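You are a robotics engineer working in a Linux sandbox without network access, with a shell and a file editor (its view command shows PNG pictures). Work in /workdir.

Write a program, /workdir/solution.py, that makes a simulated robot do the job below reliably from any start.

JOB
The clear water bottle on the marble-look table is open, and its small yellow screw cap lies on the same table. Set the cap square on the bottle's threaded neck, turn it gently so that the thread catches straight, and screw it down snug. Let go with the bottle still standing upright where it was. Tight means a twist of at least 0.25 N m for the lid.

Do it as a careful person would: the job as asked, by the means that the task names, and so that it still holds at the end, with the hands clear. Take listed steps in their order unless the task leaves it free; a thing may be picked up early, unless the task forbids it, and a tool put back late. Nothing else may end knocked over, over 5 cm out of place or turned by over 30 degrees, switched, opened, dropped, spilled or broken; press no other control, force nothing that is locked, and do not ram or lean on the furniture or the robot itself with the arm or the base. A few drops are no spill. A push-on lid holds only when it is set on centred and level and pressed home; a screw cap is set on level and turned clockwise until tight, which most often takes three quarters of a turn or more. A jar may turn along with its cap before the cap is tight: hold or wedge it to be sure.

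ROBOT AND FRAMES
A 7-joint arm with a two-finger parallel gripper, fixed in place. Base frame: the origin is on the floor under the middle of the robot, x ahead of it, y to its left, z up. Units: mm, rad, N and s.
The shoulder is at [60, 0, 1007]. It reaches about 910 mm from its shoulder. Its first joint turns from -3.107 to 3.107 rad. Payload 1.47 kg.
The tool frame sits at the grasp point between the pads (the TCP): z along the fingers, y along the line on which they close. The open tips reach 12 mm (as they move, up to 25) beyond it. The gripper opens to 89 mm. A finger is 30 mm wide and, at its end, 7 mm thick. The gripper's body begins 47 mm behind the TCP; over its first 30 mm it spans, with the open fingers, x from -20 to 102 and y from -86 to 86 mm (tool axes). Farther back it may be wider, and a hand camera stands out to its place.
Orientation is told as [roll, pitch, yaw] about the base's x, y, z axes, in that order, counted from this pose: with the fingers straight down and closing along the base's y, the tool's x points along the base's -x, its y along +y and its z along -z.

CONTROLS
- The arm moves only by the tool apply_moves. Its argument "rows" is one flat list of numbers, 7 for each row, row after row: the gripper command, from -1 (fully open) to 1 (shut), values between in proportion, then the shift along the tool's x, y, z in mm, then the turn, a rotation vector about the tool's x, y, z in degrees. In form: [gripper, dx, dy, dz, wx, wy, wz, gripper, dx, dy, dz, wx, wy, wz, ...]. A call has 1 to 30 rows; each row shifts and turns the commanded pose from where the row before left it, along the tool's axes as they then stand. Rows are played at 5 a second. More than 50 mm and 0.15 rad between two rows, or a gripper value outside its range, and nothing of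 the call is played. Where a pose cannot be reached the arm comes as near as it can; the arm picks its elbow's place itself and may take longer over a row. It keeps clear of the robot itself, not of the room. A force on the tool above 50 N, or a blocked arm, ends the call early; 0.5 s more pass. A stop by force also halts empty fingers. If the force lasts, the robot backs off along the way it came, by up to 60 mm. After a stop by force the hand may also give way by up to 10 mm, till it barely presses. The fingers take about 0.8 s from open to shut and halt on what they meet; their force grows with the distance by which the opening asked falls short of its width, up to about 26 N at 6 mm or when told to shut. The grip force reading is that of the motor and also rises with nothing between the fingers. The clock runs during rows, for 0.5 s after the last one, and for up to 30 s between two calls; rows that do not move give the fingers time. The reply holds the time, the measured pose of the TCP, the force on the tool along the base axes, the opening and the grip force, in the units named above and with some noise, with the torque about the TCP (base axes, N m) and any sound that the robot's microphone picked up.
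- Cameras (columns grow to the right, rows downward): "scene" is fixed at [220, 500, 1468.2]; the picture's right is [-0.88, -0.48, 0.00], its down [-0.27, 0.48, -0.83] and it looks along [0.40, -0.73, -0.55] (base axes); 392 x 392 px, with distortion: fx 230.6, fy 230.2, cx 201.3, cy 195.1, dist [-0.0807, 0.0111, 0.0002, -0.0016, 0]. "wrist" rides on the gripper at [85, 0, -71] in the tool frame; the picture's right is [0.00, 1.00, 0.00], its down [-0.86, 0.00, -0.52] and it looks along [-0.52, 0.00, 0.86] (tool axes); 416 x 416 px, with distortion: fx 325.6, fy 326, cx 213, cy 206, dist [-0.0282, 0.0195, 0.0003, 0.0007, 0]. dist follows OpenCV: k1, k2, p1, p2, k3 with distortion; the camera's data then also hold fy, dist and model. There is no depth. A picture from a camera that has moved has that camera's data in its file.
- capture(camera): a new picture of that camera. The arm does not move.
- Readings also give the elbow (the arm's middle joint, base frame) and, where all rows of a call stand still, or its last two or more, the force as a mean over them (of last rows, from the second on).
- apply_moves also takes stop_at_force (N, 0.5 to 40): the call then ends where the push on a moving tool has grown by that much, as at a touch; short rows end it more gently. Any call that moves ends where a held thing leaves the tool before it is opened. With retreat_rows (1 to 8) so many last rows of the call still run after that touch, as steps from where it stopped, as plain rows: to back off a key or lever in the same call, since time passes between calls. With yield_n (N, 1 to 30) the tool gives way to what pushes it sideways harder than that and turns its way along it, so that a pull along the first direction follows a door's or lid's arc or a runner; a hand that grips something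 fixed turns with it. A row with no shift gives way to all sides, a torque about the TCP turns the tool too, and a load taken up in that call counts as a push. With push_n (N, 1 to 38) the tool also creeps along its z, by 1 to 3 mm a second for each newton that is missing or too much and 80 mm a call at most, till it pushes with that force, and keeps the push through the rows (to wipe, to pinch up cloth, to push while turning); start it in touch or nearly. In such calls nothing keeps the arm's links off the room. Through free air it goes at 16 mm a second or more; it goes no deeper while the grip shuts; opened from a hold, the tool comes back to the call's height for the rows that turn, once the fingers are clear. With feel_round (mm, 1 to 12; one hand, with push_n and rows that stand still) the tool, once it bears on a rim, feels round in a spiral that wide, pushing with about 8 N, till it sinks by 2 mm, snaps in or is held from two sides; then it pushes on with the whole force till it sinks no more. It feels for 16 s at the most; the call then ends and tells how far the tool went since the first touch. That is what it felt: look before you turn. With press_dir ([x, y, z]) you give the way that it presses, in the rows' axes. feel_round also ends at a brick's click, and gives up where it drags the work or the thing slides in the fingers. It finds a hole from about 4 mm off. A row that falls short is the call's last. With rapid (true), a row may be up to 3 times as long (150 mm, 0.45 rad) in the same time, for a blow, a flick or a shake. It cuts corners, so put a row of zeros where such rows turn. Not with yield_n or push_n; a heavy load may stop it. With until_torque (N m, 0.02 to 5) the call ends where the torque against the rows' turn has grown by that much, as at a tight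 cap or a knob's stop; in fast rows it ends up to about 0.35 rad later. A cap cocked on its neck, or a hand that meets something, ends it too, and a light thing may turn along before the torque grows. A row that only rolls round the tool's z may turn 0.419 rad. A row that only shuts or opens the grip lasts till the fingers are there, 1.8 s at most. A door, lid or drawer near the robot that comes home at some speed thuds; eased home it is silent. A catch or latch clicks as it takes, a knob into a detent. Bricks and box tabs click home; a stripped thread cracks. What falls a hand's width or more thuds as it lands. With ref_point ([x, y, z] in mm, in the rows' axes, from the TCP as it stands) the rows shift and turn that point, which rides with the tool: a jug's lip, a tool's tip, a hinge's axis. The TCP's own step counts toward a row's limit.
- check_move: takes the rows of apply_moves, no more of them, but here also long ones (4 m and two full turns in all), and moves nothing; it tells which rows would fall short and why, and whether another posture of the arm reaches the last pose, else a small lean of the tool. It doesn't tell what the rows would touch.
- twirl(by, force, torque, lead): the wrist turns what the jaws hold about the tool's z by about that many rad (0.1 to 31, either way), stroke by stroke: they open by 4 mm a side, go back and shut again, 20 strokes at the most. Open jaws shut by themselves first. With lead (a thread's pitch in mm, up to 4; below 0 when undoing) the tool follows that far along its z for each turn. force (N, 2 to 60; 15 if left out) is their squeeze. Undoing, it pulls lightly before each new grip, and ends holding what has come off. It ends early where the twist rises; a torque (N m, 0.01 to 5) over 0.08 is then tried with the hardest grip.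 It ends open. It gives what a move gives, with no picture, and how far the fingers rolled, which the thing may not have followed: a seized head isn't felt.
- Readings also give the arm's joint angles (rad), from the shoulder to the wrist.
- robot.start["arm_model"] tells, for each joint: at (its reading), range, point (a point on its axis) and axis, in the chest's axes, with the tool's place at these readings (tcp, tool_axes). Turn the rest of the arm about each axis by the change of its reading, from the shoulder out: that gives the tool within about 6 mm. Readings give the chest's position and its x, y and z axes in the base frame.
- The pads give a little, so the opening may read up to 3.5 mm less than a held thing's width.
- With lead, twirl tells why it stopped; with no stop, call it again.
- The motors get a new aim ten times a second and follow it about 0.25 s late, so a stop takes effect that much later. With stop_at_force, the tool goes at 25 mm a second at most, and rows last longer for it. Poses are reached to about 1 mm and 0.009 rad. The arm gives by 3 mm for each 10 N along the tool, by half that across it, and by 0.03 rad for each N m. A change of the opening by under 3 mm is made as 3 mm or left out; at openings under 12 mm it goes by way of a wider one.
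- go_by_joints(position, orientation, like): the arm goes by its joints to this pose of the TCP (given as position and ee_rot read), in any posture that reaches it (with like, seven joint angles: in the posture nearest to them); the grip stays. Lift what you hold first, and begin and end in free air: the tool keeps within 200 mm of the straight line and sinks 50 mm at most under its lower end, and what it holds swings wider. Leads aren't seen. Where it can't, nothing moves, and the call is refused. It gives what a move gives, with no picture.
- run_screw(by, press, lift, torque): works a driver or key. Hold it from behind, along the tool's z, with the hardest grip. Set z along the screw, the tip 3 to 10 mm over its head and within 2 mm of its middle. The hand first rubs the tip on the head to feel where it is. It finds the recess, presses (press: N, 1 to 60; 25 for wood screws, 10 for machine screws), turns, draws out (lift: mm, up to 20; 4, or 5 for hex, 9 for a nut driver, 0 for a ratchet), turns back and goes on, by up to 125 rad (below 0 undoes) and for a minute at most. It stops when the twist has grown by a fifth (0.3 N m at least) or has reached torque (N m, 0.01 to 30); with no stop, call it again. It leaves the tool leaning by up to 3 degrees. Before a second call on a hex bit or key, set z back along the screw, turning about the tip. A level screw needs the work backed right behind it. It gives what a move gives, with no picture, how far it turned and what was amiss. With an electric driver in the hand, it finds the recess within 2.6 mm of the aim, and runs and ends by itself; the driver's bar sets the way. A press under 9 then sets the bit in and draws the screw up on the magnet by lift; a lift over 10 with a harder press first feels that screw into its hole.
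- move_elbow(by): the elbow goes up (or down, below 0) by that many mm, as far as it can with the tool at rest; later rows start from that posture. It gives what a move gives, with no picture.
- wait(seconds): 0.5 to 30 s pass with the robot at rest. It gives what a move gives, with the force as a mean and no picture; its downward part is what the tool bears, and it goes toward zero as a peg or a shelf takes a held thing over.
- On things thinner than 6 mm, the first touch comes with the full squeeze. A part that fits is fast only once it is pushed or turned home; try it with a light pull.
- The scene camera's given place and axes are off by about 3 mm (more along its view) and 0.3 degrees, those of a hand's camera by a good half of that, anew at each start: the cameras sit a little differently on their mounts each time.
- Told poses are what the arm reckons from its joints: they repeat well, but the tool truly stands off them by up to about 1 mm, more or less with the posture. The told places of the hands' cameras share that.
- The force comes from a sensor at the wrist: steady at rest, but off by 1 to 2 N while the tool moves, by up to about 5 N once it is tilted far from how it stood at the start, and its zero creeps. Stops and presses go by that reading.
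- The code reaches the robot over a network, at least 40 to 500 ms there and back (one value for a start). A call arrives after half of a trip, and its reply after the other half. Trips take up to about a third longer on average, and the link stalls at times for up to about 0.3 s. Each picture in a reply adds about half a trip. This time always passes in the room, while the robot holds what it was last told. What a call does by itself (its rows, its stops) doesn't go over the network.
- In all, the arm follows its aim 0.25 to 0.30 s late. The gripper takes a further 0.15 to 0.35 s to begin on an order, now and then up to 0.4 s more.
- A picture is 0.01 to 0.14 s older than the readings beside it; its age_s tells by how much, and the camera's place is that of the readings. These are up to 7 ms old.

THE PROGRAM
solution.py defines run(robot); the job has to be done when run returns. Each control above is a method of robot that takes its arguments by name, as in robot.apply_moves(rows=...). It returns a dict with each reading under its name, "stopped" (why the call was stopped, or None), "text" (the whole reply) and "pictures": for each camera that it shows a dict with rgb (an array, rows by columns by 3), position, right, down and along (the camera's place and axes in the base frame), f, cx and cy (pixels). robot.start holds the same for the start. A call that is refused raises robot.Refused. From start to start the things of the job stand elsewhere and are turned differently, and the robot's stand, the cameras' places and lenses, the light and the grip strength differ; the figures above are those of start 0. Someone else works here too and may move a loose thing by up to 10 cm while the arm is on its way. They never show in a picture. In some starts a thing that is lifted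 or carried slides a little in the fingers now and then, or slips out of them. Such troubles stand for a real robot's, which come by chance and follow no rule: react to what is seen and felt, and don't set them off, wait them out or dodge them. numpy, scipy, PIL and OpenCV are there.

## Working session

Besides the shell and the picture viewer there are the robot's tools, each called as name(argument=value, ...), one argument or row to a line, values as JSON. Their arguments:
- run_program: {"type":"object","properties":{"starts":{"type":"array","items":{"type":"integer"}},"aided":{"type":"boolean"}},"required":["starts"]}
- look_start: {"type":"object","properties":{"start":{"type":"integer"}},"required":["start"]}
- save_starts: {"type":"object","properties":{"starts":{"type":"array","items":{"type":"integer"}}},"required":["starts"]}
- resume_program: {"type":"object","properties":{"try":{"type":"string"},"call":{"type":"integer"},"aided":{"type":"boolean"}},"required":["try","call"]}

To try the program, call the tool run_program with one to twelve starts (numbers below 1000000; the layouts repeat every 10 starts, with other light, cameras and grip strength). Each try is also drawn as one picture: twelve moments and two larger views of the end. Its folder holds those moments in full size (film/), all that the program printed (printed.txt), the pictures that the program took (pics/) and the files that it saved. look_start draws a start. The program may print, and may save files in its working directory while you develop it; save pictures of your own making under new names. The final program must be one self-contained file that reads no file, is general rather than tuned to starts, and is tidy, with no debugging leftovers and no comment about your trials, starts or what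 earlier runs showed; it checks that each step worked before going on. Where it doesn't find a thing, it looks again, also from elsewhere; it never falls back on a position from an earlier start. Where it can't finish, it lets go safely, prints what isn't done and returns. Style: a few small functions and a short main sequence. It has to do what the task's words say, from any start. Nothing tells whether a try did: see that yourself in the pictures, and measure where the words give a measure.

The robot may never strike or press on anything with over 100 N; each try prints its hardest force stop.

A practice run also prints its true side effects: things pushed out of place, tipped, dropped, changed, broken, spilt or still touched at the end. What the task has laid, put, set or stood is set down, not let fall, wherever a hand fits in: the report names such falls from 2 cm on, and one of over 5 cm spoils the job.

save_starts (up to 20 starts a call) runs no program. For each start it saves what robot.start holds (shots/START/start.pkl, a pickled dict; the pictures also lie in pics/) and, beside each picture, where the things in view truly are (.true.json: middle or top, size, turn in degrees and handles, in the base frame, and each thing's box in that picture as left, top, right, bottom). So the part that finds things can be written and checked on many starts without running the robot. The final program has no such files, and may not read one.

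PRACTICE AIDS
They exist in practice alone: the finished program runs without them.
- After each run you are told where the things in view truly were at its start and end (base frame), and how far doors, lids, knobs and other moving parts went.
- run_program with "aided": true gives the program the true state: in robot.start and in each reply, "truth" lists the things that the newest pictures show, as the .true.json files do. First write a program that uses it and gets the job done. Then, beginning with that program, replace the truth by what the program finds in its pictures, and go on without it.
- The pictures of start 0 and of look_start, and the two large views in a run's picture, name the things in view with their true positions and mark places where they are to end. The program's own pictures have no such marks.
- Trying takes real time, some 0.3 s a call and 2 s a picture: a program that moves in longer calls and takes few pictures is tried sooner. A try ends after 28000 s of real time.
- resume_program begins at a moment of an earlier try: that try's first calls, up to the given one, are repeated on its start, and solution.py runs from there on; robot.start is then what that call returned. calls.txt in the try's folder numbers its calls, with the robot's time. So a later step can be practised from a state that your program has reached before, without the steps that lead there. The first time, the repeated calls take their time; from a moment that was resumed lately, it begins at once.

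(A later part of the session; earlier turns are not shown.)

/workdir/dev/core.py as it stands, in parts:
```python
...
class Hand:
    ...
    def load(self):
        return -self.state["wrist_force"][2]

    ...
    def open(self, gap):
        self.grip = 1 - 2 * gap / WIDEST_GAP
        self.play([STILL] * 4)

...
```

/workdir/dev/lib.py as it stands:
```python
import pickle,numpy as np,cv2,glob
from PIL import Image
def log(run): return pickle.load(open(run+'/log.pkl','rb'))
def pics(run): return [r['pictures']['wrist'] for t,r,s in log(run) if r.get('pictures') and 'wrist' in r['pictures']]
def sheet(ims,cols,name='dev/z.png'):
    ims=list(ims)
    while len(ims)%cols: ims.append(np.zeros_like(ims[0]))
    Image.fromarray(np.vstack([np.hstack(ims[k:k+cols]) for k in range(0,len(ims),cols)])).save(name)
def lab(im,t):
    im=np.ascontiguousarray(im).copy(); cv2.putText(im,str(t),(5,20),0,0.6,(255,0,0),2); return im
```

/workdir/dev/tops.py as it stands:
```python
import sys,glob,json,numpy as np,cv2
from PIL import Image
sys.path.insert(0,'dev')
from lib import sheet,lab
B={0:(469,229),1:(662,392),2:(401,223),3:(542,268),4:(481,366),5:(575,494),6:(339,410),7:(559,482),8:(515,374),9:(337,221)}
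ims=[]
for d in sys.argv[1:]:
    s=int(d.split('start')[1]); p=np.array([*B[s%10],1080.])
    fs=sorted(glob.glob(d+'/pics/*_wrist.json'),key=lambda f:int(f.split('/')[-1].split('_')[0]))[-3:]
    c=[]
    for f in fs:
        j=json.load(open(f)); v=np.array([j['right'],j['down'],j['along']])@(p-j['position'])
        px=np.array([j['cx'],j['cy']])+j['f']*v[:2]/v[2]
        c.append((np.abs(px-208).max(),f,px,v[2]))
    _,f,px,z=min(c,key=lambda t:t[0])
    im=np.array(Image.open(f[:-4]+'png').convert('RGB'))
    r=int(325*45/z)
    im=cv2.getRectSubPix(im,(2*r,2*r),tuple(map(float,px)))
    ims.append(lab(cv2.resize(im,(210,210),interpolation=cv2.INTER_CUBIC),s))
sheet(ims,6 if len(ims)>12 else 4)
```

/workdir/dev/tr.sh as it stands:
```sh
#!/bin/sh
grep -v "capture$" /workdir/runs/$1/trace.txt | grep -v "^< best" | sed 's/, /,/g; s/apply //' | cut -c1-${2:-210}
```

```bash
cd /workdir; dev/tr.sh 056_start9115 220 | grep -v "^< find_\(ring\|table\|edge\|cap\)" | awk '/^  171 /{p=1} p{print} /^  232 /{exit}'; python - <<'E'
import pickle
log=pickle.load(open('/workdir/runs/056_start9115/log.pkl','rb'))
for i in range(176,197):
    r=log[i][1]
    if 'joint angles' in r: print(i,r['joint angles'],r['elbow'])
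E
```

```text
  171 5 {'stop_at_force': 8} t 378.2 [668.4,236.8,924.7] [0.003,0.0,-2.768] j7 -0.112 F [0.3,0.1,0.3] T [0.0,0.06,0.0] w 32.0 28.0 
        truth [('water',[452.0,364.0,986.0],-153.0,0),('lid',[680.0,242.0,901.0],27.0,147)]
  172 11 {'stop_at_force': 8} t 381.0 [668.0,235.9,925.0] [-0.012,1.082,-2.784] j7 -0.41 F [-0.1,0.0,0.0] T [-0.01,0.03,0.0] w 32.0 27.9 
        truth [('water',[452.0,364.0,986.0],-153.0,0),('lid',[692.0,246.0,925.0],164.0,85)]
> set_down (.,.)
  173 27 {'stop_at_force': 3} t 385.8 [668.0,236.5,905.1] [-0.01,1.082,-2.784] j7 -0.41 F [0.3,0.2,0.9] T [-0.03,0.05,0.0] w 32.0 27.8 stopped in row 21: the force on the tool changed by as much as was asked; the command
        truth [('water',[452.0,364.0,986.0],-153.0,0),('lid',[692.0,246.0,905.0],164.0,85)]
  174 4  t 387.8 [668.0,236.5,905.1] [-0.01,1.082,-2.784] j7 -0.41 F [0.2,0.2,0.3] T [-0.02,0.06,0.0] w 69.5 0.1 
        truth [('water',[452.0,364.0,986.0],-153.0,0),('lid',[689.0,243.0,896.0],-61.0,90)]
  175 23  t 393.0 [667.6,237.6,1161.9] [-0.01,1.082,-2.782] j7 -0.07 F [0.3,0.1,0.2] T [-0.01,0.06,0.0] w 69.5 0.1 
< set_down  = None
< carry  = None
  176 9  t 395.3 [674.6,239.4,1162.6] [0.0,0.293,-2.773] j7 -0.147 F [0.2,0.0,0.4] T [0.0,0.06,0.01] w 69.5 0.0 
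< cap_facing (.,[687.26,243.07,879.98]) = [0.88,0.47,-0.0]
> grasp_cap (.,.,[0.88,0.47,-0.0],0.1)
  178 3  t 396.6 [687.3,243.6,1163.3] [0.038,0.332,-2.665] j7 -0.246 F [0.2,-0.2,0.6] T [0.02,0.07,0.01] w 69.5 0.0 
  179 4  t 398.4 [687.3,243.5,1163.2] [0.038,0.332,-2.665] j7 -0.246 F [0.1,-0.1,0.5] T [0.01,0.06,0.01] w 54.8 0.1 
  180 10 {'stop_at_force': 6} t 405.8 [687.0,242.8,1000.3] [0.004,0.035,-2.67] j7 -0.25 F [0.4,0.2,0.5] T [-0.03,0.06,0.0] w 54.8 0.0 
  182 5 {'stop_at_force': 6} t 409.1 [687.0,243.2,940.0] [-0.001,0.004,-2.67] j7 -0.288 F [0.5,0.0,0.5] T [0.01,0.09,0.0] w 54.8 0.1 
  184 6 {'stop_at_force': 5} t 410.9 [685.7,242.4,915.9] [0.003,-0.004,-2.67] j7 -0.293 F [0.2,0.1,0.5] T [-0.02,0.04,0.0] w 54.8 0.1 
  185 29 {'stop_at_force': 3} t 414.4 [686.1,241.9,902.6] [-0.004,-0.004,-2.668] j7 -0.302 F [0.0,0.3,1.0] T [-0.03,0.04,-0.01] w 54.8 0.1 stopped in row 14: the force on the tool changed by as much as was asked; the com
  186 3  t 415.6 [685.9,241.6,906.6] [0.004,0.002,-2.669] j7 -0.298 F [0.1,-0.1,0.4] T [0.02,0.03,-0.01] w 54.8 0.0 
  187 4  t 417.5 [685.9,241.8,906.9] [0.002,0.005,-2.67] j7 -0.3 F [0.4,0.0,0.5] T [0.0,0.07,0.0] w 37.5 0.1 
  188 4  t 419.5 [685.9,241.7,906.8] [0.002,0.005,-2.67] j7 -0.3 F [0.4,0.1,0.5] T [-0.03,0.07,0.0] w 31.2 27.4 
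        truth [('water',[452.0,364.0,986.0],-153.0,0),('lid',[689.0,244.0,896.0],-64.0,90)]
< grasp_cap  = None
> carry (.,.,[-9.01,-9.02,-9.3])
  189 8  t 421.7 [686.0,242.0,919.0] [0.002,0.005,-2.67] j7 -0.295 F [0.2,0.2,0.3] T [-0.02,0.03,0.01] w 31.2 27.9 
        truth [('water',[452.0,364.0,986.0],-153.0,0),('lid',[689.0,244.0,908.0],-64.0,90)]
  190 3 {'stop_at_force': 2.5} t 423.0 [677.1,232.3,918.7] [0.002,0.005,-2.679] j7 -0.305 F [0.4,0.1,0.2] T [-0.01,0.07,-0.01] w 31.2 27.8 
        truth [('water',[452.0,364.0,986.0],-153.0,0),('lid',[680.0,234.0,908.0],-65.0,90)]
  191 2 {'stop_at_force': 8} t 424.0 [677.1,232.1,918.8] [-0.005,-0.002,-2.784] j7 -0.206 F [0.2,0.1,0.4] T [-0.01,0.03,0.0] w 31.2 28.4 
        truth [('water',[452.0,364.0,986.0],-153.0,0),('lid',[680.0,234.0,908.0],-68.0,90)]
  192 11 {'stop_at_force': 8} t 426.6 [674.3,229.4,908.8] [0.019,0.815,-2.766] j7 -1.033 F [0.2,-0.2,0.5] T [-0.03,0.07,0.0] w 31.2 28.3 stopped in row 9: the force on the tool changed by as much as was asked; the comman
        truth [('water',[452.0,364.0,986.0],-153.0,0),('lid',[684.0,233.0,904.0],-151.0,43)]
> set_down (.,.)
  193 27 {'stop_at_force': 3} t 427.8 [674.2,231.8,908.3] [-0.002,0.817,-2.78] j7 -1.033 F [0.0,0.0,0.8] T [0.02,0.06,0.04] w 31.2 27.6 stopped in row 3: the force on the tool changed by as much as was asked; the command
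        truth [('water',[452.0,364.0,986.0],-153.0,0),('lid',[684.0,236.0,903.0],-150.0,43)]
  194 4  t 430.0 [674.2,231.7,908.3] [-0.002,0.817,-2.78] j7 -1.033 F [0.2,-0.2,0.3] T [0.0,0.07,0.03] w 70.0 0.0 
        truth [('water',[452.0,364.0,986.0],-153.0,0),('lid',[669.0,231.0,886.0],-169.0,0)]
  195 23  t 435.2 [675.5,233.3,1164.0] [0.007,0.81,-2.773] j7 -0.14 F [0.0,0.0,0.3] T [0.0,0.04,0.0] w 70.0 0.0 
< set_down  = None
! carry Trouble("stopped in row 9: the force on the tool changed by as much as was asked; the commanded pose now lies on the row's line,as far along as the tool got")
! take_cap Trouble("stopped in row 9: the force on the tool changed by as much as was asked; the commanded pose now lies on the row's line,as far along as the tool got")
! cap_bottle Trouble("stopped in row 9: the force on the tool changed by as much as was asked; the commanded pose now lies on the row's line,as far along as the tool got")
> cap_bottle (.,.)
  196 7  t 437.1 [674.6,233.8,1299.2] [0.009,0.81,-2.773] j7 -0.147 F [0.2,-0.1,0.3] T [0.0,0.06,0.03] w 70.0 0.1 
  197 4  t 438.9 [674.5,233.7,1299.2] [0.0,0.817,-2.778] j7 -0.145 F [0.3,0.1,0.3] T [-0.01,0.07,0.01] w 88.8 0.1 
  198 go_by 0  t 440.8 [196.1,353.8,1399.5] [-0.002,0.871,-1.944] j7 -0.01 F [0.3,0.4,0.2] T [-0.08,0.05,0.01] w 88.8 0.0 
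        truth [('water',[452.0,364.0,986.0],-153.0,0)]
  200 go_by 0  t 442.2 [324.9,272.4,1399.7] [-0.003,0.869,-2.344] j7 -0.012 F [0.0,0.0,0.5] T [-0.04,0.05,0.01] w 88.8 0.0 
  202 go_by 0  t 444.3 [409.4,148.7,1400.1] [-0.005,0.867,-2.745] j7 -0.003 F [0.1,-0.1,0.3] T [-0.01,0.06,0.02] w 88.8 0.2 
> take_cap (.,.)
  204 20  t 451.8 [672.9,234.3,1164.3] [0.009,0.284,-2.772] j7 0.0 F [0.1,-0.3,0.5] T [0.05,0.04,0.01] w 88.8 0.2 
        truth [('water',[452.0,364.0,986.0],-153.0,0),('lid',[669.0,231.0,886.0],-169.0,0)]
< cap_facing (.,[670.3,232.58,880.6]) = [0.0,0.0,1.0]
> grasp_cap (.,.,[0.0,0.0,1.0],0.0)
  206 2  t 452.9 [670.3,232.4,1163.6] [-0.002,0.274,-2.775] j7 -0.002 F [0.2,0.0,0.5] T [0.0,0.06,0.01] w 88.8 0.1 
  207 4  t 454.9 [670.3,232.4,1163.7] [-0.002,0.276,-2.775] j7 -0.002 F [0.1,0.0,0.4] T [0.0,0.04,0.01] w 54.8 0.0 
  208 10 {'stop_at_force': 6} t 462.2 [670.0,232.7,1000.5] [-0.005,0.0,-2.777] j7 0.002 F [0.2,0.1,0.4] T [-0.02,0.03,-0.01] w 54.8 0.1 
  210 4 {'stop_at_force': 6} t 465.5 [669.3,232.1,940.8] [0.002,-0.007,-2.777] j7 0.003 F [0.3,0.0,0.6] T [-0.01,0.06,0.0] w 54.8 0.1 
  212 6 {'stop_at_force': 5} t 467.4 [668.7,232.1,916.6] [0.002,0.005,-2.777] j7 0.005 F [0.2,0.1,0.4] T [0.0,0.04,0.0] w 54.8 0.1 
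  213 29 {'stop_at_force': 3} t 470.6 [668.6,232.4,902.7] [0.002,0.003,-2.777] j7 0.005 F [0.0,-0.2,1.1] T [0.02,0.05,0.01] w 54.8 0.1 stopped in row 14: the force on the tool changed by as much as was asked; the command
  214 3  t 471.8 [668.5,232.5,906.6] [0.002,0.005,-2.777] j7 0.007 F [0.4,0.1,0.3] T [-0.01,0.07,-0.01] w 54.8 0.1 
  215 4  t 473.6 [668.5,232.5,906.6] [-0.003,0.0,-2.777] j7 0.003 F [0.3,0.0,0.3] T [-0.01,0.06,0.0] w 38.0 0.0 
  216 4  t 475.4 [668.5,232.5,906.6] [-0.003,0.0,-2.777] j7 0.003 F [0.3,0.2,0.4] T [-0.03,0.05,0.0] w 31.5 28.1 
        truth [('water',[452.0,364.0,986.0],-153.0,0),('lid',[669.0,233.0,887.0],-168.0,0)]
< grasp_cap  = None
< take_cap  = None
> measure_neck (.,.)
  217 23  t 480.6 [667.8,231.9,1163.8] [0.0,0.271,-2.775] j7 0.003 F [0.1,-0.1,0.2] T [0.01,0.03,0.01] w 31.5 27.7 
        truth [('water',[452.0,364.0,986.0],-153.0,0),('lid',[673.0,235.0,1144.0],-169.0,16)]
  218 14  t 484.0 [452.2,364.2,1163.8] [-0.003,0.001,-2.838] j7 0.468 F [0.1,0.1,0.3] T [-0.02,0.03,0.0] w 31.5 27.3 
        truth [('water',[452.0,364.0,986.0],-153.0,0),('lid',[453.0,365.0,1144.0],-172.0,0)]
  220 30  t 490.7 [452.5,364.5,1163.6] [-0.004,0.0,0.311] j7 -2.606 F [0.2,0.0,0.3] T [0.0,0.03,0.0] w 31.2 27.9 
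        truth [('water',[452.0,364.0,986.0],-153.0,0),('lid',[451.0,364.0,1146.0],15.0,0)]
< measure_neck  = [0.9,-0.7,0.0]
> set_cap_on (.,.,[0.9,-0.7,0.0])
  222 8 {'stop_at_force': 5} t 493.0 [459.9,365.8,1130.4] [0.002,-0.005,0.3] j7 -2.611 F [0.1,0.1,0.5] T [-0.02,0.02,0.0] w 31.2 28.1 
        truth [('water',[452.0,364.0,986.0],-153.0,0),('lid',[459.0,366.0,1113.0],14.0,0)]
  223 6 {'push_n': 4} t 494.8 [459.9,366.0,1120.1] [0.002,-0.005,0.3] j7 -2.613 F [0.1,0.1,0.5] T [-0.02,0.02,0.0] w 31.2 27.7 
        truth [('water',[452.0,364.0,986.0],-153.0,0),('lid',[459.0,366.0,1103.0],14.0,0)]
  224 6 {'push_n': 4} t 496.5 [459.8,366.1,1116.9] [0.002,-0.007,0.3] j7 -2.615 F [0.0,0.1,4.9] T [-0.07,0.06,0.0] w 31.2 27.9 
        truth [('water',[452.0,364.0,986.0],-153.0,0),('lid',[459.0,366.0,1100.0],14.0,0)]
  225 6 {'push_n': 4} t 498.3 [459.8,366.1,1116.9] [0.002,-0.007,0.3] j7 -2.615 F [0.0,0.1,5.0] T [-0.07,0.07,-0.01] w 31.2 28.2 
  227 4  t 499.8 [459.1,366.1,1122.9] [0.002,-0.005,0.3] j7 -2.613 F [0.0,0.0,0.2] T [0.0,0.0,-0.01] w 31.2 28.5 
        truth [('water',[452.0,364.0,986.0],-153.0,0),('lid',[458.0,366.0,1106.0],14.0,0)]
  228 2  t 500.8 [459.1,366.0,1125.9] [0.002,-0.005,0.3] j7 -2.613 F [0.0,0.2,0.4] T [-0.03,0.02,-0.01] w 31.2 28.0 
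        truth [('water',[452.0,364.0,986.0],-153.0,0),('lid',[458.0,366.0,1108.0],14.0,0)]
  229 2  t 501.8 [453.6,363.3,1126.4] [0.002,0.007,0.309] j7 -2.621 F [0.1,0.1,0.4] T [0.0,0.02,-0.01] w 31.2 27.5 
        truth [('water',[452.0,364.0,986.0],-153.0,0),('lid',[452.0,363.0,1109.0],15.0,1)]
  230 6 {'push_n': 4} t 503.6 [453.7,363.3,1117.1] [0.002,0.007,0.309] j7 -2.623 F [0.0,0.0,0.5] T [-0.01,0.0,-0.01] w 31.2 27.5 
        truth [('water',[452.0,364.0,986.0],-153.0,0),('lid',[452.0,363.0,1100.0],15.0,1)]
  231 6 {'push_n': 4} t 505.3 [452.9,363.7,1110.4] [0.002,0.005,0.309] j7 -2.625 F [-0.8,0.0,4.0] T [-0.04,0.02,-0.02] w 31.2 28.3 
        truth [('water',[451.0,363.0,987.0],-153.0,0),('lid',[452.0,363.0,1093.0],15.0,0)]
  232 6 {'push_n': 4} t 507.1 [452.9,363.6,1110.4] [0.002,0.005,0.309] j7 -2.625 F [-0.8,-0.1,3.9] T [-0.05,0.01,-0.02] w 31.2 27.4 
176 [0.688, 0.607, -0.654, 0.806, 0.41, 1.527, -0.147] [235.9, 103.0, 1223.9]
178 [0.672, 0.621, -0.635, 0.794, 0.408, 1.48, -0.246] [240.1, 103.0, 1220.9]
179 [0.672, 0.621, -0.635, 0.794, 0.408, 1.478, -0.246] [240.1, 103.0, 1220.9]
180 [0.611, 0.829, -0.55, 0.817, 0.4, 1.539, -0.25] [276.9, 119.0, 1172.1]
182 [0.667, 0.857, -0.592, 0.963, 0.443, 1.424, -0.288] [275.2, 132.0, 1166.0]
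184 [0.682, 0.864, -0.586, 1.026, 0.44, 1.368, -0.293] [273.1, 135.9, 1164.0]
185 [0.681, 0.867, -0.576, 1.056, 0.445, 1.335, -0.302] [274.0, 136.0, 1162.8]
186 [0.688, 0.859, -0.581, 1.061, 0.438, 1.333, -0.298] [272.1, 136.9, 1165.0]
187 [0.689, 0.855, -0.579, 1.068, 0.44, 1.326, -0.3] [270.9, 137.0, 1166.1]
188 [0.689, 0.855, -0.579, 1.068, 0.44, 1.326, -0.3] [270.9, 137.0, 1166.1]
189 [0.681, 0.85, -0.579, 1.04, 0.433, 1.356, -0.295] [271.8, 134.0, 1167.9]
190 [0.709, 0.794, -0.592, 1.141, 0.424, 1.316, -0.305] [260.9, 133.9, 1180.9]
191 [0.707, 0.803, -0.6, 1.129, 0.438, 1.332, -0.206] [262.0, 134.1, 1179.0]
192 [0.36, 0.428, 0.166, 1.991, 1.084, -0.185, -1.033] [214.8, 67.2, 1252.0]
193 [0.326, 0.431, 0.202, 1.988, 1.082, -0.187, -1.033] [216.8, 63.8, 1252.1]
194 [0.326, 0.431, 0.202, 1.988, 1.082, -0.188, -1.033] [216.8, 63.8, 1252.1]
195 [1.246, 0.133, -0.93, 1.752, 0.209, 0.503, -0.14] [121.9, 52.9, 1292.9]
196 [1.093, 0.234, -0.892, 1.257, 0.286, 0.93, -0.147] [142.0, 70.0, 1283.9]
```

```bash
cd /workdir; cmp dev/core.py solution.py && echo same
```

```text
same
```

run_program(
  starts=[48220,48221,48222,48223,48224,48225,48226,48227,48228,48229,48237,48238],
)

```text
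start 48220: the program ran to its end; ended at 181 s after 86 calls; force stops 0; side effects: none; picture: runs/057_start48220/film.png
truly, at the start (base frame, mm): water bottle middle [469.0, 229.0, 986.0], turned -107.0 degrees; lid middle [601.0, 177.0, 886.0], turned -45.0 degrees
truly, at the end (base frame, mm): water bottle middle [473.0, 227.0, 986.0], turned -132.0 degrees; lid middle [473.0, 227.0, 1090.0], turned -135.0 degrees
The cap is tightened to 0.32 N m.

start 48221: the program ran to its end; ended at 279 s after 138 calls; force stops 0; side effects: none; picture: runs/057_start48221/film.png
truly, at the start (base frame, mm): water bottle middle [662.0, 392.0, 986.0], turned -17.0 degrees
truly, at the end (base frame, mm): water bottle middle [660.0, 392.0, 986.0], turned -15.0 degrees
Trouble: what was carried slipped or met something
The cap is tightened to 0.35 N m.

start 48222: the program ran to its end; ended at 220 s after 106 calls; force stops 0; side effects: none; picture: runs/057_start48222/film.png
truly, at the start (base frame, mm): water bottle middle [401.0, 223.0, 986.0], turned -176.0 degrees
truly, at the end (base frame, mm): water bottle middle [401.0, 224.0, 986.0], turned 171.0 degrees; lid middle [401.0, 224.0, 1090.0], turned -111.0 degrees
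Trouble: the cap slipped out
The cap is tightened to 0.36 N m.

start 48223: the program ran to its end; ended at 170 s after 89 calls; force stops 0; side effects: none; picture: runs/057_start48223/film.png
truly, at the start (base frame, mm): water bottle middle [542.0, 268.0, 986.0], turned 168.0 degrees
truly, at the end (base frame, mm): water bottle middle [543.0, 267.0, 986.0], turned 152.0 degrees; lid middle [543.0, 267.0, 1090.0], turned -123.0 degrees
The cap is tightened to 0.32 N m.

start 48224: the program ran to its end; ended at 584 s after 247 calls; force stops 0; side effects: none; picture: runs/057_start48224/film.png
truly, at the start (base frame, mm): water bottle middle [481.0, 366.0, 986.0], turned -135.0 degrees
truly, at the end (base frame, mm): water bottle middle [482.0, 365.0, 986.0], turned -144.0 degrees; lid middle [482.0, 365.0, 1090.0], turned -65.0 degrees
Trouble: the cap slipped out
Trouble: stopped in row 8: the held thing left the tool; the commanded pose is now the measured one
Trouble: stopped in row 9: the force on the tool changed by as much as was asked; the commanded pose now lies on the row's line, as far along as the tool got
Trouble: the cap slipped out
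Trouble: what was carried slipped or met something
The cap is tightened to 0.33 N m.

start 48225: the program ran to its end; ended at 254 s after 115 calls; force stops 0; side effects: none; picture: runs/057_start48225/film.png
truly, at the start (base frame, mm): water bottle middle [575.0, 494.0, 986.0], turned -155.0 degrees
truly, at the end (base frame, mm): water bottle middle [572.0, 495.0, 986.0], turned -157.0 degrees
The cap is tightened to 0.33 N m.

start 48226: the program ran to its end; ended at 327 s after 139 calls; force stops 0; side effects: none; picture: runs/057_start48226/film.png
truly, at the start (base frame, mm): water bottle middle [339.0, 410.0, 986.0], turned 165.0 degrees; lid middle [601.0, 248.0, 886.0], turned -45.0 degrees
truly, at the end (base frame, mm): water bottle middle [340.0, 411.0, 986.0], turned 151.0 degrees; lid middle [340.0, 411.0, 1090.0], turned -164.0 degrees
Trouble: stopped in row 12: the held thing left the tool; the commanded pose is now the measured one
The cap is tightened to 0.32 N m.

start 48227: the program ran to its end; ended at 297 s after 139 calls; force stops 0; side effects: none; picture: runs/057_start48227/film.png
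truly, at the start (base frame, mm): water bottle middle [559.0, 482.0, 986.0], turned -80.0 degrees; lid middle [601.0, 177.0, 886.0], turned -45.0 degrees
truly, at the end (base frame, mm): water bottle middle [560.0, 481.0, 986.0], turned -88.0 degrees
Trouble: the cap slipped out
The cap is tightened to 0.36 N m.

start 48228: the program ran to its end; ended at 238 s after 116 calls; force stops 0; side effects: none; picture: runs/057_start48228/film.png
truly, at the start (base frame, mm): water bottle middle [515.0, 374.0, 986.0], turned 60.0 degrees
truly, at the end (base frame, mm): water bottle middle [515.0, 371.0, 986.0], turned 46.0 degrees; lid middle [515.0, 371.0, 1090.0], turned -111.0 degrees
The cap is tightened to 0.34 N m.

start 48229: the program ran to its end; ended at 160 s after 82 calls; force stops 0; side effects: none; picture: runs/057_start48229/film.png
truly, at the start (base frame, mm): water bottle middle [336.0, 221.0, 986.0], turned 118.0 degrees; white backing paper middle [435.0, 504.0, 884.0], its own corners [[362.0, 509.0, 885.0], [430.0, 433.0, 897.0], [508.0, 499.0, 890.0], [440.0, 577.0, 884.0]], 100% lying open; fragile sticker middle [435.0, 504.0, 884.0], its own corners [[365.0, 509.0, 885.0], [430.0, 436.0, 897.0], [505.0, 500.0, 889.0], [440.0, 575.0, 883.0]], 100% lying open; white backing paper middle [425.0, 521.0, 883.0], its own corners [[353.0, 531.0, 886.0], [415.0, 449.0, 889.0], [498.0, 512.0, 886.0], [435.0, 594.0, 885.0]], 100% lying open; fragile sticker middle [425.0, 521.0, 883.0], its own corners [[355.0, 531.0, 886.0], [416.0, 452.0, 888.0], [495.0, 512.0, 886.0], [434.0, 591.0, 885.0]], 100% lying open; white backing paper middle [433.0, 540.0, 883.0], its own corners [[363.0, 563.0, 885.0], [410.0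, 471.0, 884.0], [502.0, 518.0, 886.0], [455.0, 610.0, 888.0]], 100% lying open; fragile sticker middle [433.0, 540.0, 883.0], its own corners [[365.0, 562.0, 885.0], [411.0, 473.0, 884.0], [500.0, 519.0, 886.0], [454.0, 607.0, 888.0]], 100% lying open; white backing paper middle [427.0, 554.0, 883.0], its own corners [[355.0, 568.0, 886.0], [412.0, 482.0, 883.0], [499.0, 539.0, 886.0], [442.0, 625.0, 891.0]], 100% lying open; fragile sticker middle [427.0, 554.0, 883.0], its own corners [[358.0, 568.0, 886.0], [413.0, 485.0, 882.0], [496.0, 539.0, 885.0], [441.0, 622.0, 890.0]], 100% lying open; white backing paper middle [431.0, 569.0, 884.0], its own corners [[452.0, 638.0, 896.0], [361.0, 589.0, 891.0], [410.0, 499.0, 881.0], [501.0, 548.0, 887.0]], 100% lying open; fragile sticker middle [431.0, 569.0, 884.0], its own corners [[451.0, 635.0, 895.0], [364.0, 589.0, 890.0], [411.0, 501.0, 881.0], [499.0, 549.0, 887.0]], 100% lying open
truly, at the end (base frame, mm): water bottle middle [337.0, 221.0, 986.0], turned 105.0 degrees; lid middle [337.0, 221.0, 1090.0], turned -111.0 degrees
The cap is tightened to 0.32 N m.

start 48237: the program ran to its end; ended at 325 s after 157 calls; force stops 0; side effects: none; picture: runs/057_start48237/film.png
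truly, at the start (base frame, mm): water bottle middle [559.0, 482.0, 986.0], turned -80.0 degrees; lid middle [601.0, 177.0, 886.0], turned -45.0 degrees
truly, at the end (base frame, mm): water bottle middle [558.0, 481.0, 986.0], turned -115.0 degrees
Trouble: the cap slipped out
The cap is tightened to 0.32 N m.

start 48238: the program ran to its end; ended at 248 s after 117 calls; force stops 0; side effects: none; picture: runs/057_start48238/film.png
truly, at the start (base frame, mm): water bottle middle [515.0, 374.0, 986.0], turned 60.0 degrees
truly, at the end (base frame, mm): water bottle middle [514.0, 377.0, 986.0], turned 57.0 degrees; lid middle [514.0, 377.0, 1090.0], turned -96.0 degrees
The cap is tightened to 0.33 N m.
```

run_program(
  starts=[603510,603511,603512,603513,603514,603515,603516,603517,603518,603519,603523,603526],
)

```text
start 603510: the program ran to its end; ended at 211 s after 99 calls; force stops 0; side effects: none; picture: runs/058_start603510/film.png
truly, at the start (base frame, mm): water bottle middle [469.0, 229.0, 986.0], turned -107.0 degrees; lid middle [601.0, 177.0, 886.0], turned -45.0 degrees
truly, at the end (base frame, mm): water bottle middle [471.0, 229.0, 986.0], turned -115.0 degrees; lid middle [471.0, 229.0, 1090.0], turned -116.0 degrees
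The cap is tightened to 0.33 N m.

start 603511: the program ran to its end; ended at 278 s after 119 calls; force stops 0; side effects: none; picture: runs/058_start603511/film.png
truly, at the start (base frame, mm): water bottle middle [662.0, 392.0, 986.0], turned -17.0 degrees
truly, at the end (base frame, mm): water bottle middle [661.0, 390.0, 986.0], turned -34.0 degrees
The cap is tightened to 0.32 N m.

start 603512: the program ran to its end; ended at 160 s after 82 calls; force stops 0; side effects: none; picture: runs/058_start603512/film.png
truly, at the start (base frame, mm): water bottle middle [401.0, 223.0, 986.0], turned -176.0 degrees
truly, at the end (base frame, mm): water bottle middle [404.0, 222.0, 986.0], turned 173.0 degrees; lid middle [404.0, 222.0, 1090.0], turned -117.0 degrees
The cap is tightened to 0.37 N m.

start 603513: the program ran to its end; ended at 188 s after 87 calls; force stops 0; side effects: none; picture: runs/058_start603513/film.png
truly, at the start (base frame, mm): water bottle middle [542.0, 267.0, 986.0], turned 168.0 degrees
truly, at the end (base frame, mm): water bottle middle [542.0, 266.0, 986.0], turned 141.0 degrees; lid middle [542.0, 266.0, 1090.0], turned -129.0 degrees
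The cap is tightened to 0.36 N m.

start 603514: the program ran to its end; ended at 199 s after 89 calls; force stops 0; side effects: none; picture: runs/058_start603514/film.png
truly, at the start (base frame, mm): water bottle middle [481.0, 366.0, 986.0], turned -135.0 degrees
truly, at the end (base frame, mm): water bottle middle [483.0, 365.0, 986.0], turned -144.0 degrees; lid middle [483.0, 365.0, 1090.0], turned -103.0 degrees
The cap is tightened to 0.31 N m.

start 603515: the program ran to its end; ended at 288 s after 117 calls; force stops 0; side effects: none; picture: runs/058_start603515/film.png
truly, at the start (base frame, mm): water bottle middle [575.0, 494.0, 986.0], turned -155.0 degrees
truly, at the end (base frame, mm): water bottle middle [575.0, 494.0, 986.0], turned -167.0 degrees
The cap is tightened to 0.32 N m.

start 603516: the program ran to its end; ended at 171 s after 92 calls; force stops 0; side effects: none; picture: runs/058_start603516/film.png
truly, at the start (base frame, mm): water bottle middle [339.0, 410.0, 986.0], turned 165.0 degrees
truly, at the end (base frame, mm): water bottle middle [339.0, 410.0, 986.0], turned 162.0 degrees; lid middle [339.0, 410.0, 1090.0], turned -86.0 degrees
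The cap is tightened to 0.32 N m.

start 603517: the program ran to its end; ended at 259 s after 116 calls; force stops 0; side effects: none; picture: runs/058_start603517/film.png
truly, at the start (base frame, mm): water bottle middle [559.0, 482.0, 986.0], turned -80.0 degrees
truly, at the end (base frame, mm): water bottle middle [561.0, 482.0, 986.0], turned -98.0 degrees
The cap is tightened to 0.33 N m.

start 603518: the program ran to its end; ended at 232 s after 116 calls; force stops 0; side effects: none; picture: runs/058_start603518/film.png
truly, at the start (base frame, mm): water bottle middle [515.0, 374.0, 986.0], turned 60.0 degrees; white backing paper middle [471.0, 469.0, 884.0], its own corners [[398.0, 474.0, 885.0], [466.0, 397.0, 897.0], [544.0, 464.0, 890.0], [475.0, 542.0, 884.0]], 100% lying open; fragile sticker middle [471.0, 469.0, 884.0], its own corners [[400.0, 473.0, 885.0], [466.0, 401.0, 897.0], [541.0, 464.0, 889.0], [475.0, 539.0, 883.0]], 100% lying open
truly, at the end (base frame, mm): water bottle middle [514.0, 376.0, 986.0], turned 49.0 degrees; lid middle [514.0, 376.0, 1090.0], turned -112.0 degrees
The cap is tightened to 0.35 N m.

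start 603519: the program ran to its end; ended at 167 s after 83 calls; force stops 0; side effects: none; picture: runs/058_start603519/film.png
truly, at the start (base frame, mm): water bottle middle [336.0, 221.0, 986.0], turned 118.0 degrees; lid middle [601.0, 177.0, 886.0], turned -45.0 degrees
truly, at the end (base frame, mm): water bottle middle [339.0, 219.0, 986.0], turned 105.0 degrees; lid middle [339.0, 219.0, 1090.0], turned -119.0 degrees
The cap is tightened to 0.36 N m.

start 603523: the program ran to its end; ended at 169 s after 82 calls; force stops 0; side effects: none; picture: runs/058_start603523/film.png
truly, at the start (base frame, mm): water bottle middle [542.0, 268.0, 986.0], turned 168.0 degrees
truly, at the end (base frame, mm): water bottle middle [542.0, 265.0, 986.0], turned 156.0 degrees; lid middle [542.0, 265.0, 1090.0], turned -126.0 degrees
The cap is tightened to 0.31 N m.

start 603526: the program ran to its end; ended at 183 s after 79 calls; force stops 0; side effects: none; picture: runs/058_start603526/film.png
truly, at the start (base frame, mm): water bottle middle [339.0, 410.0, 986.0], turned 165.0 degrees
truly, at the end (base frame, mm): water bottle middle [341.0, 411.0, 986.0], turned 155.0 degrees; lid middle [341.0, 411.0, 1090.0], turned -94.0 degrees
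The cap is tightened to 0.34 N m.
```

```bash
cd /workdir; python dev/tops.py runs/057_* runs/058_*; cmp dev/core.py solution.py && echo same; grep -n -i "truth\|open(\"\|pickle\|trial\|start[0-9]" solution.py; python -m py_compile solution.py && echo ok; wc -l solution.py; grep -h tightened runs/05[578]_*/printed.txt | sort | uniq -c; grep -l Trouble runs/05[578]_*/printed.txt
```

```text
same
ok
689 solution.py
      4 The cap is tightened to 0.31 N m.
      9 The cap is tightened to 0.32 N m.
     10 The cap is tightened to 0.33 N m.
      4 The cap is tightened to 0.34 N m.
      3 The cap is tightened to 0.35 N m.
      5 The cap is tightened to 0.36 N m.
      1 The cap is tightened to 0.37 N m.
runs/055_start9107/printed.txt
runs/055_start9111/printed.txt
runs/055_start9115/printed.txt
runs/057_start48221/printed.txt
runs/057_start48222/printed.txt
runs/057_start48224/printed.txt
runs/057_start48226/printed.txt
runs/057_start48227/printed.txt
runs/057_start48237/printed.txt
```

View /workdir/dev/z.png

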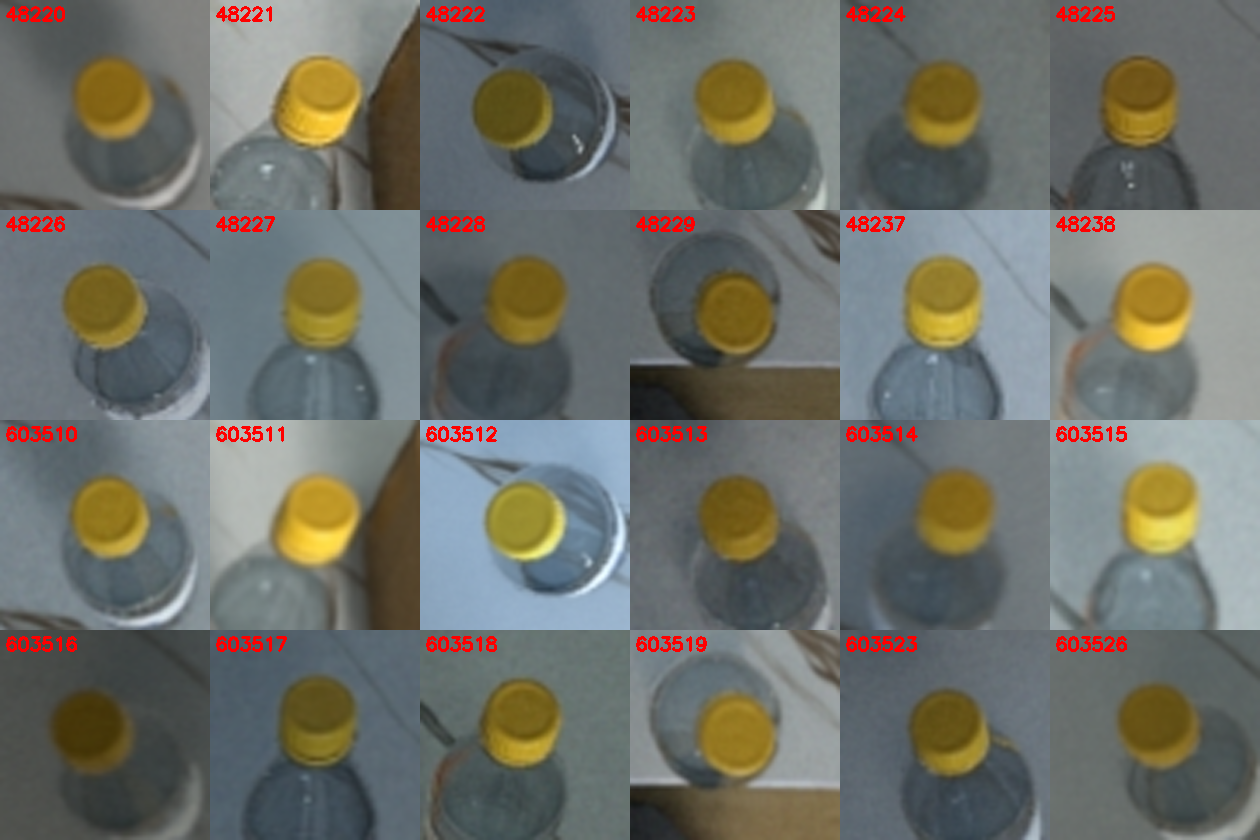

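View /workdir/runs/057_start48224/film.png

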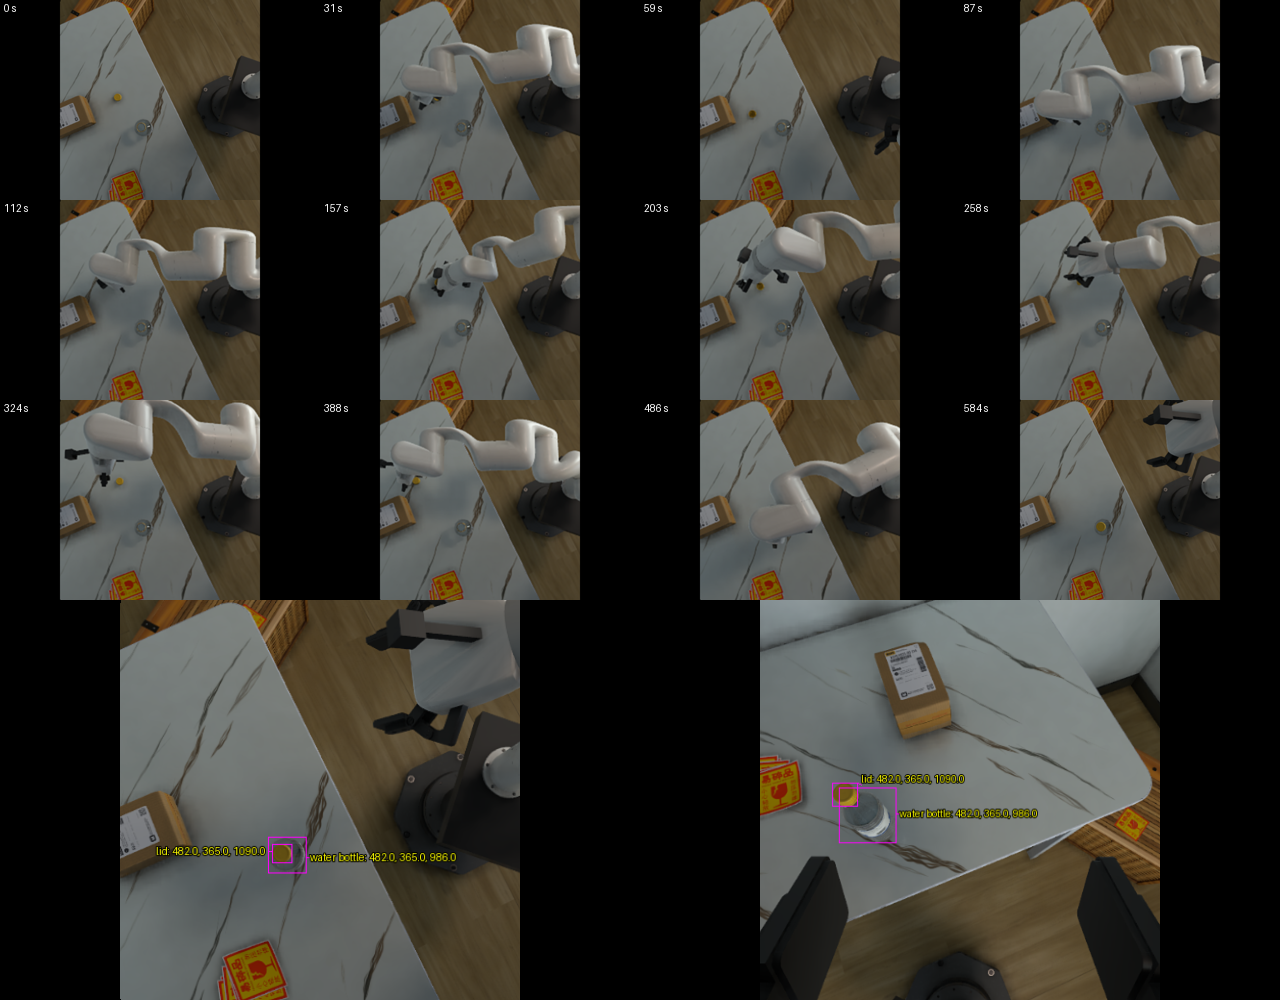

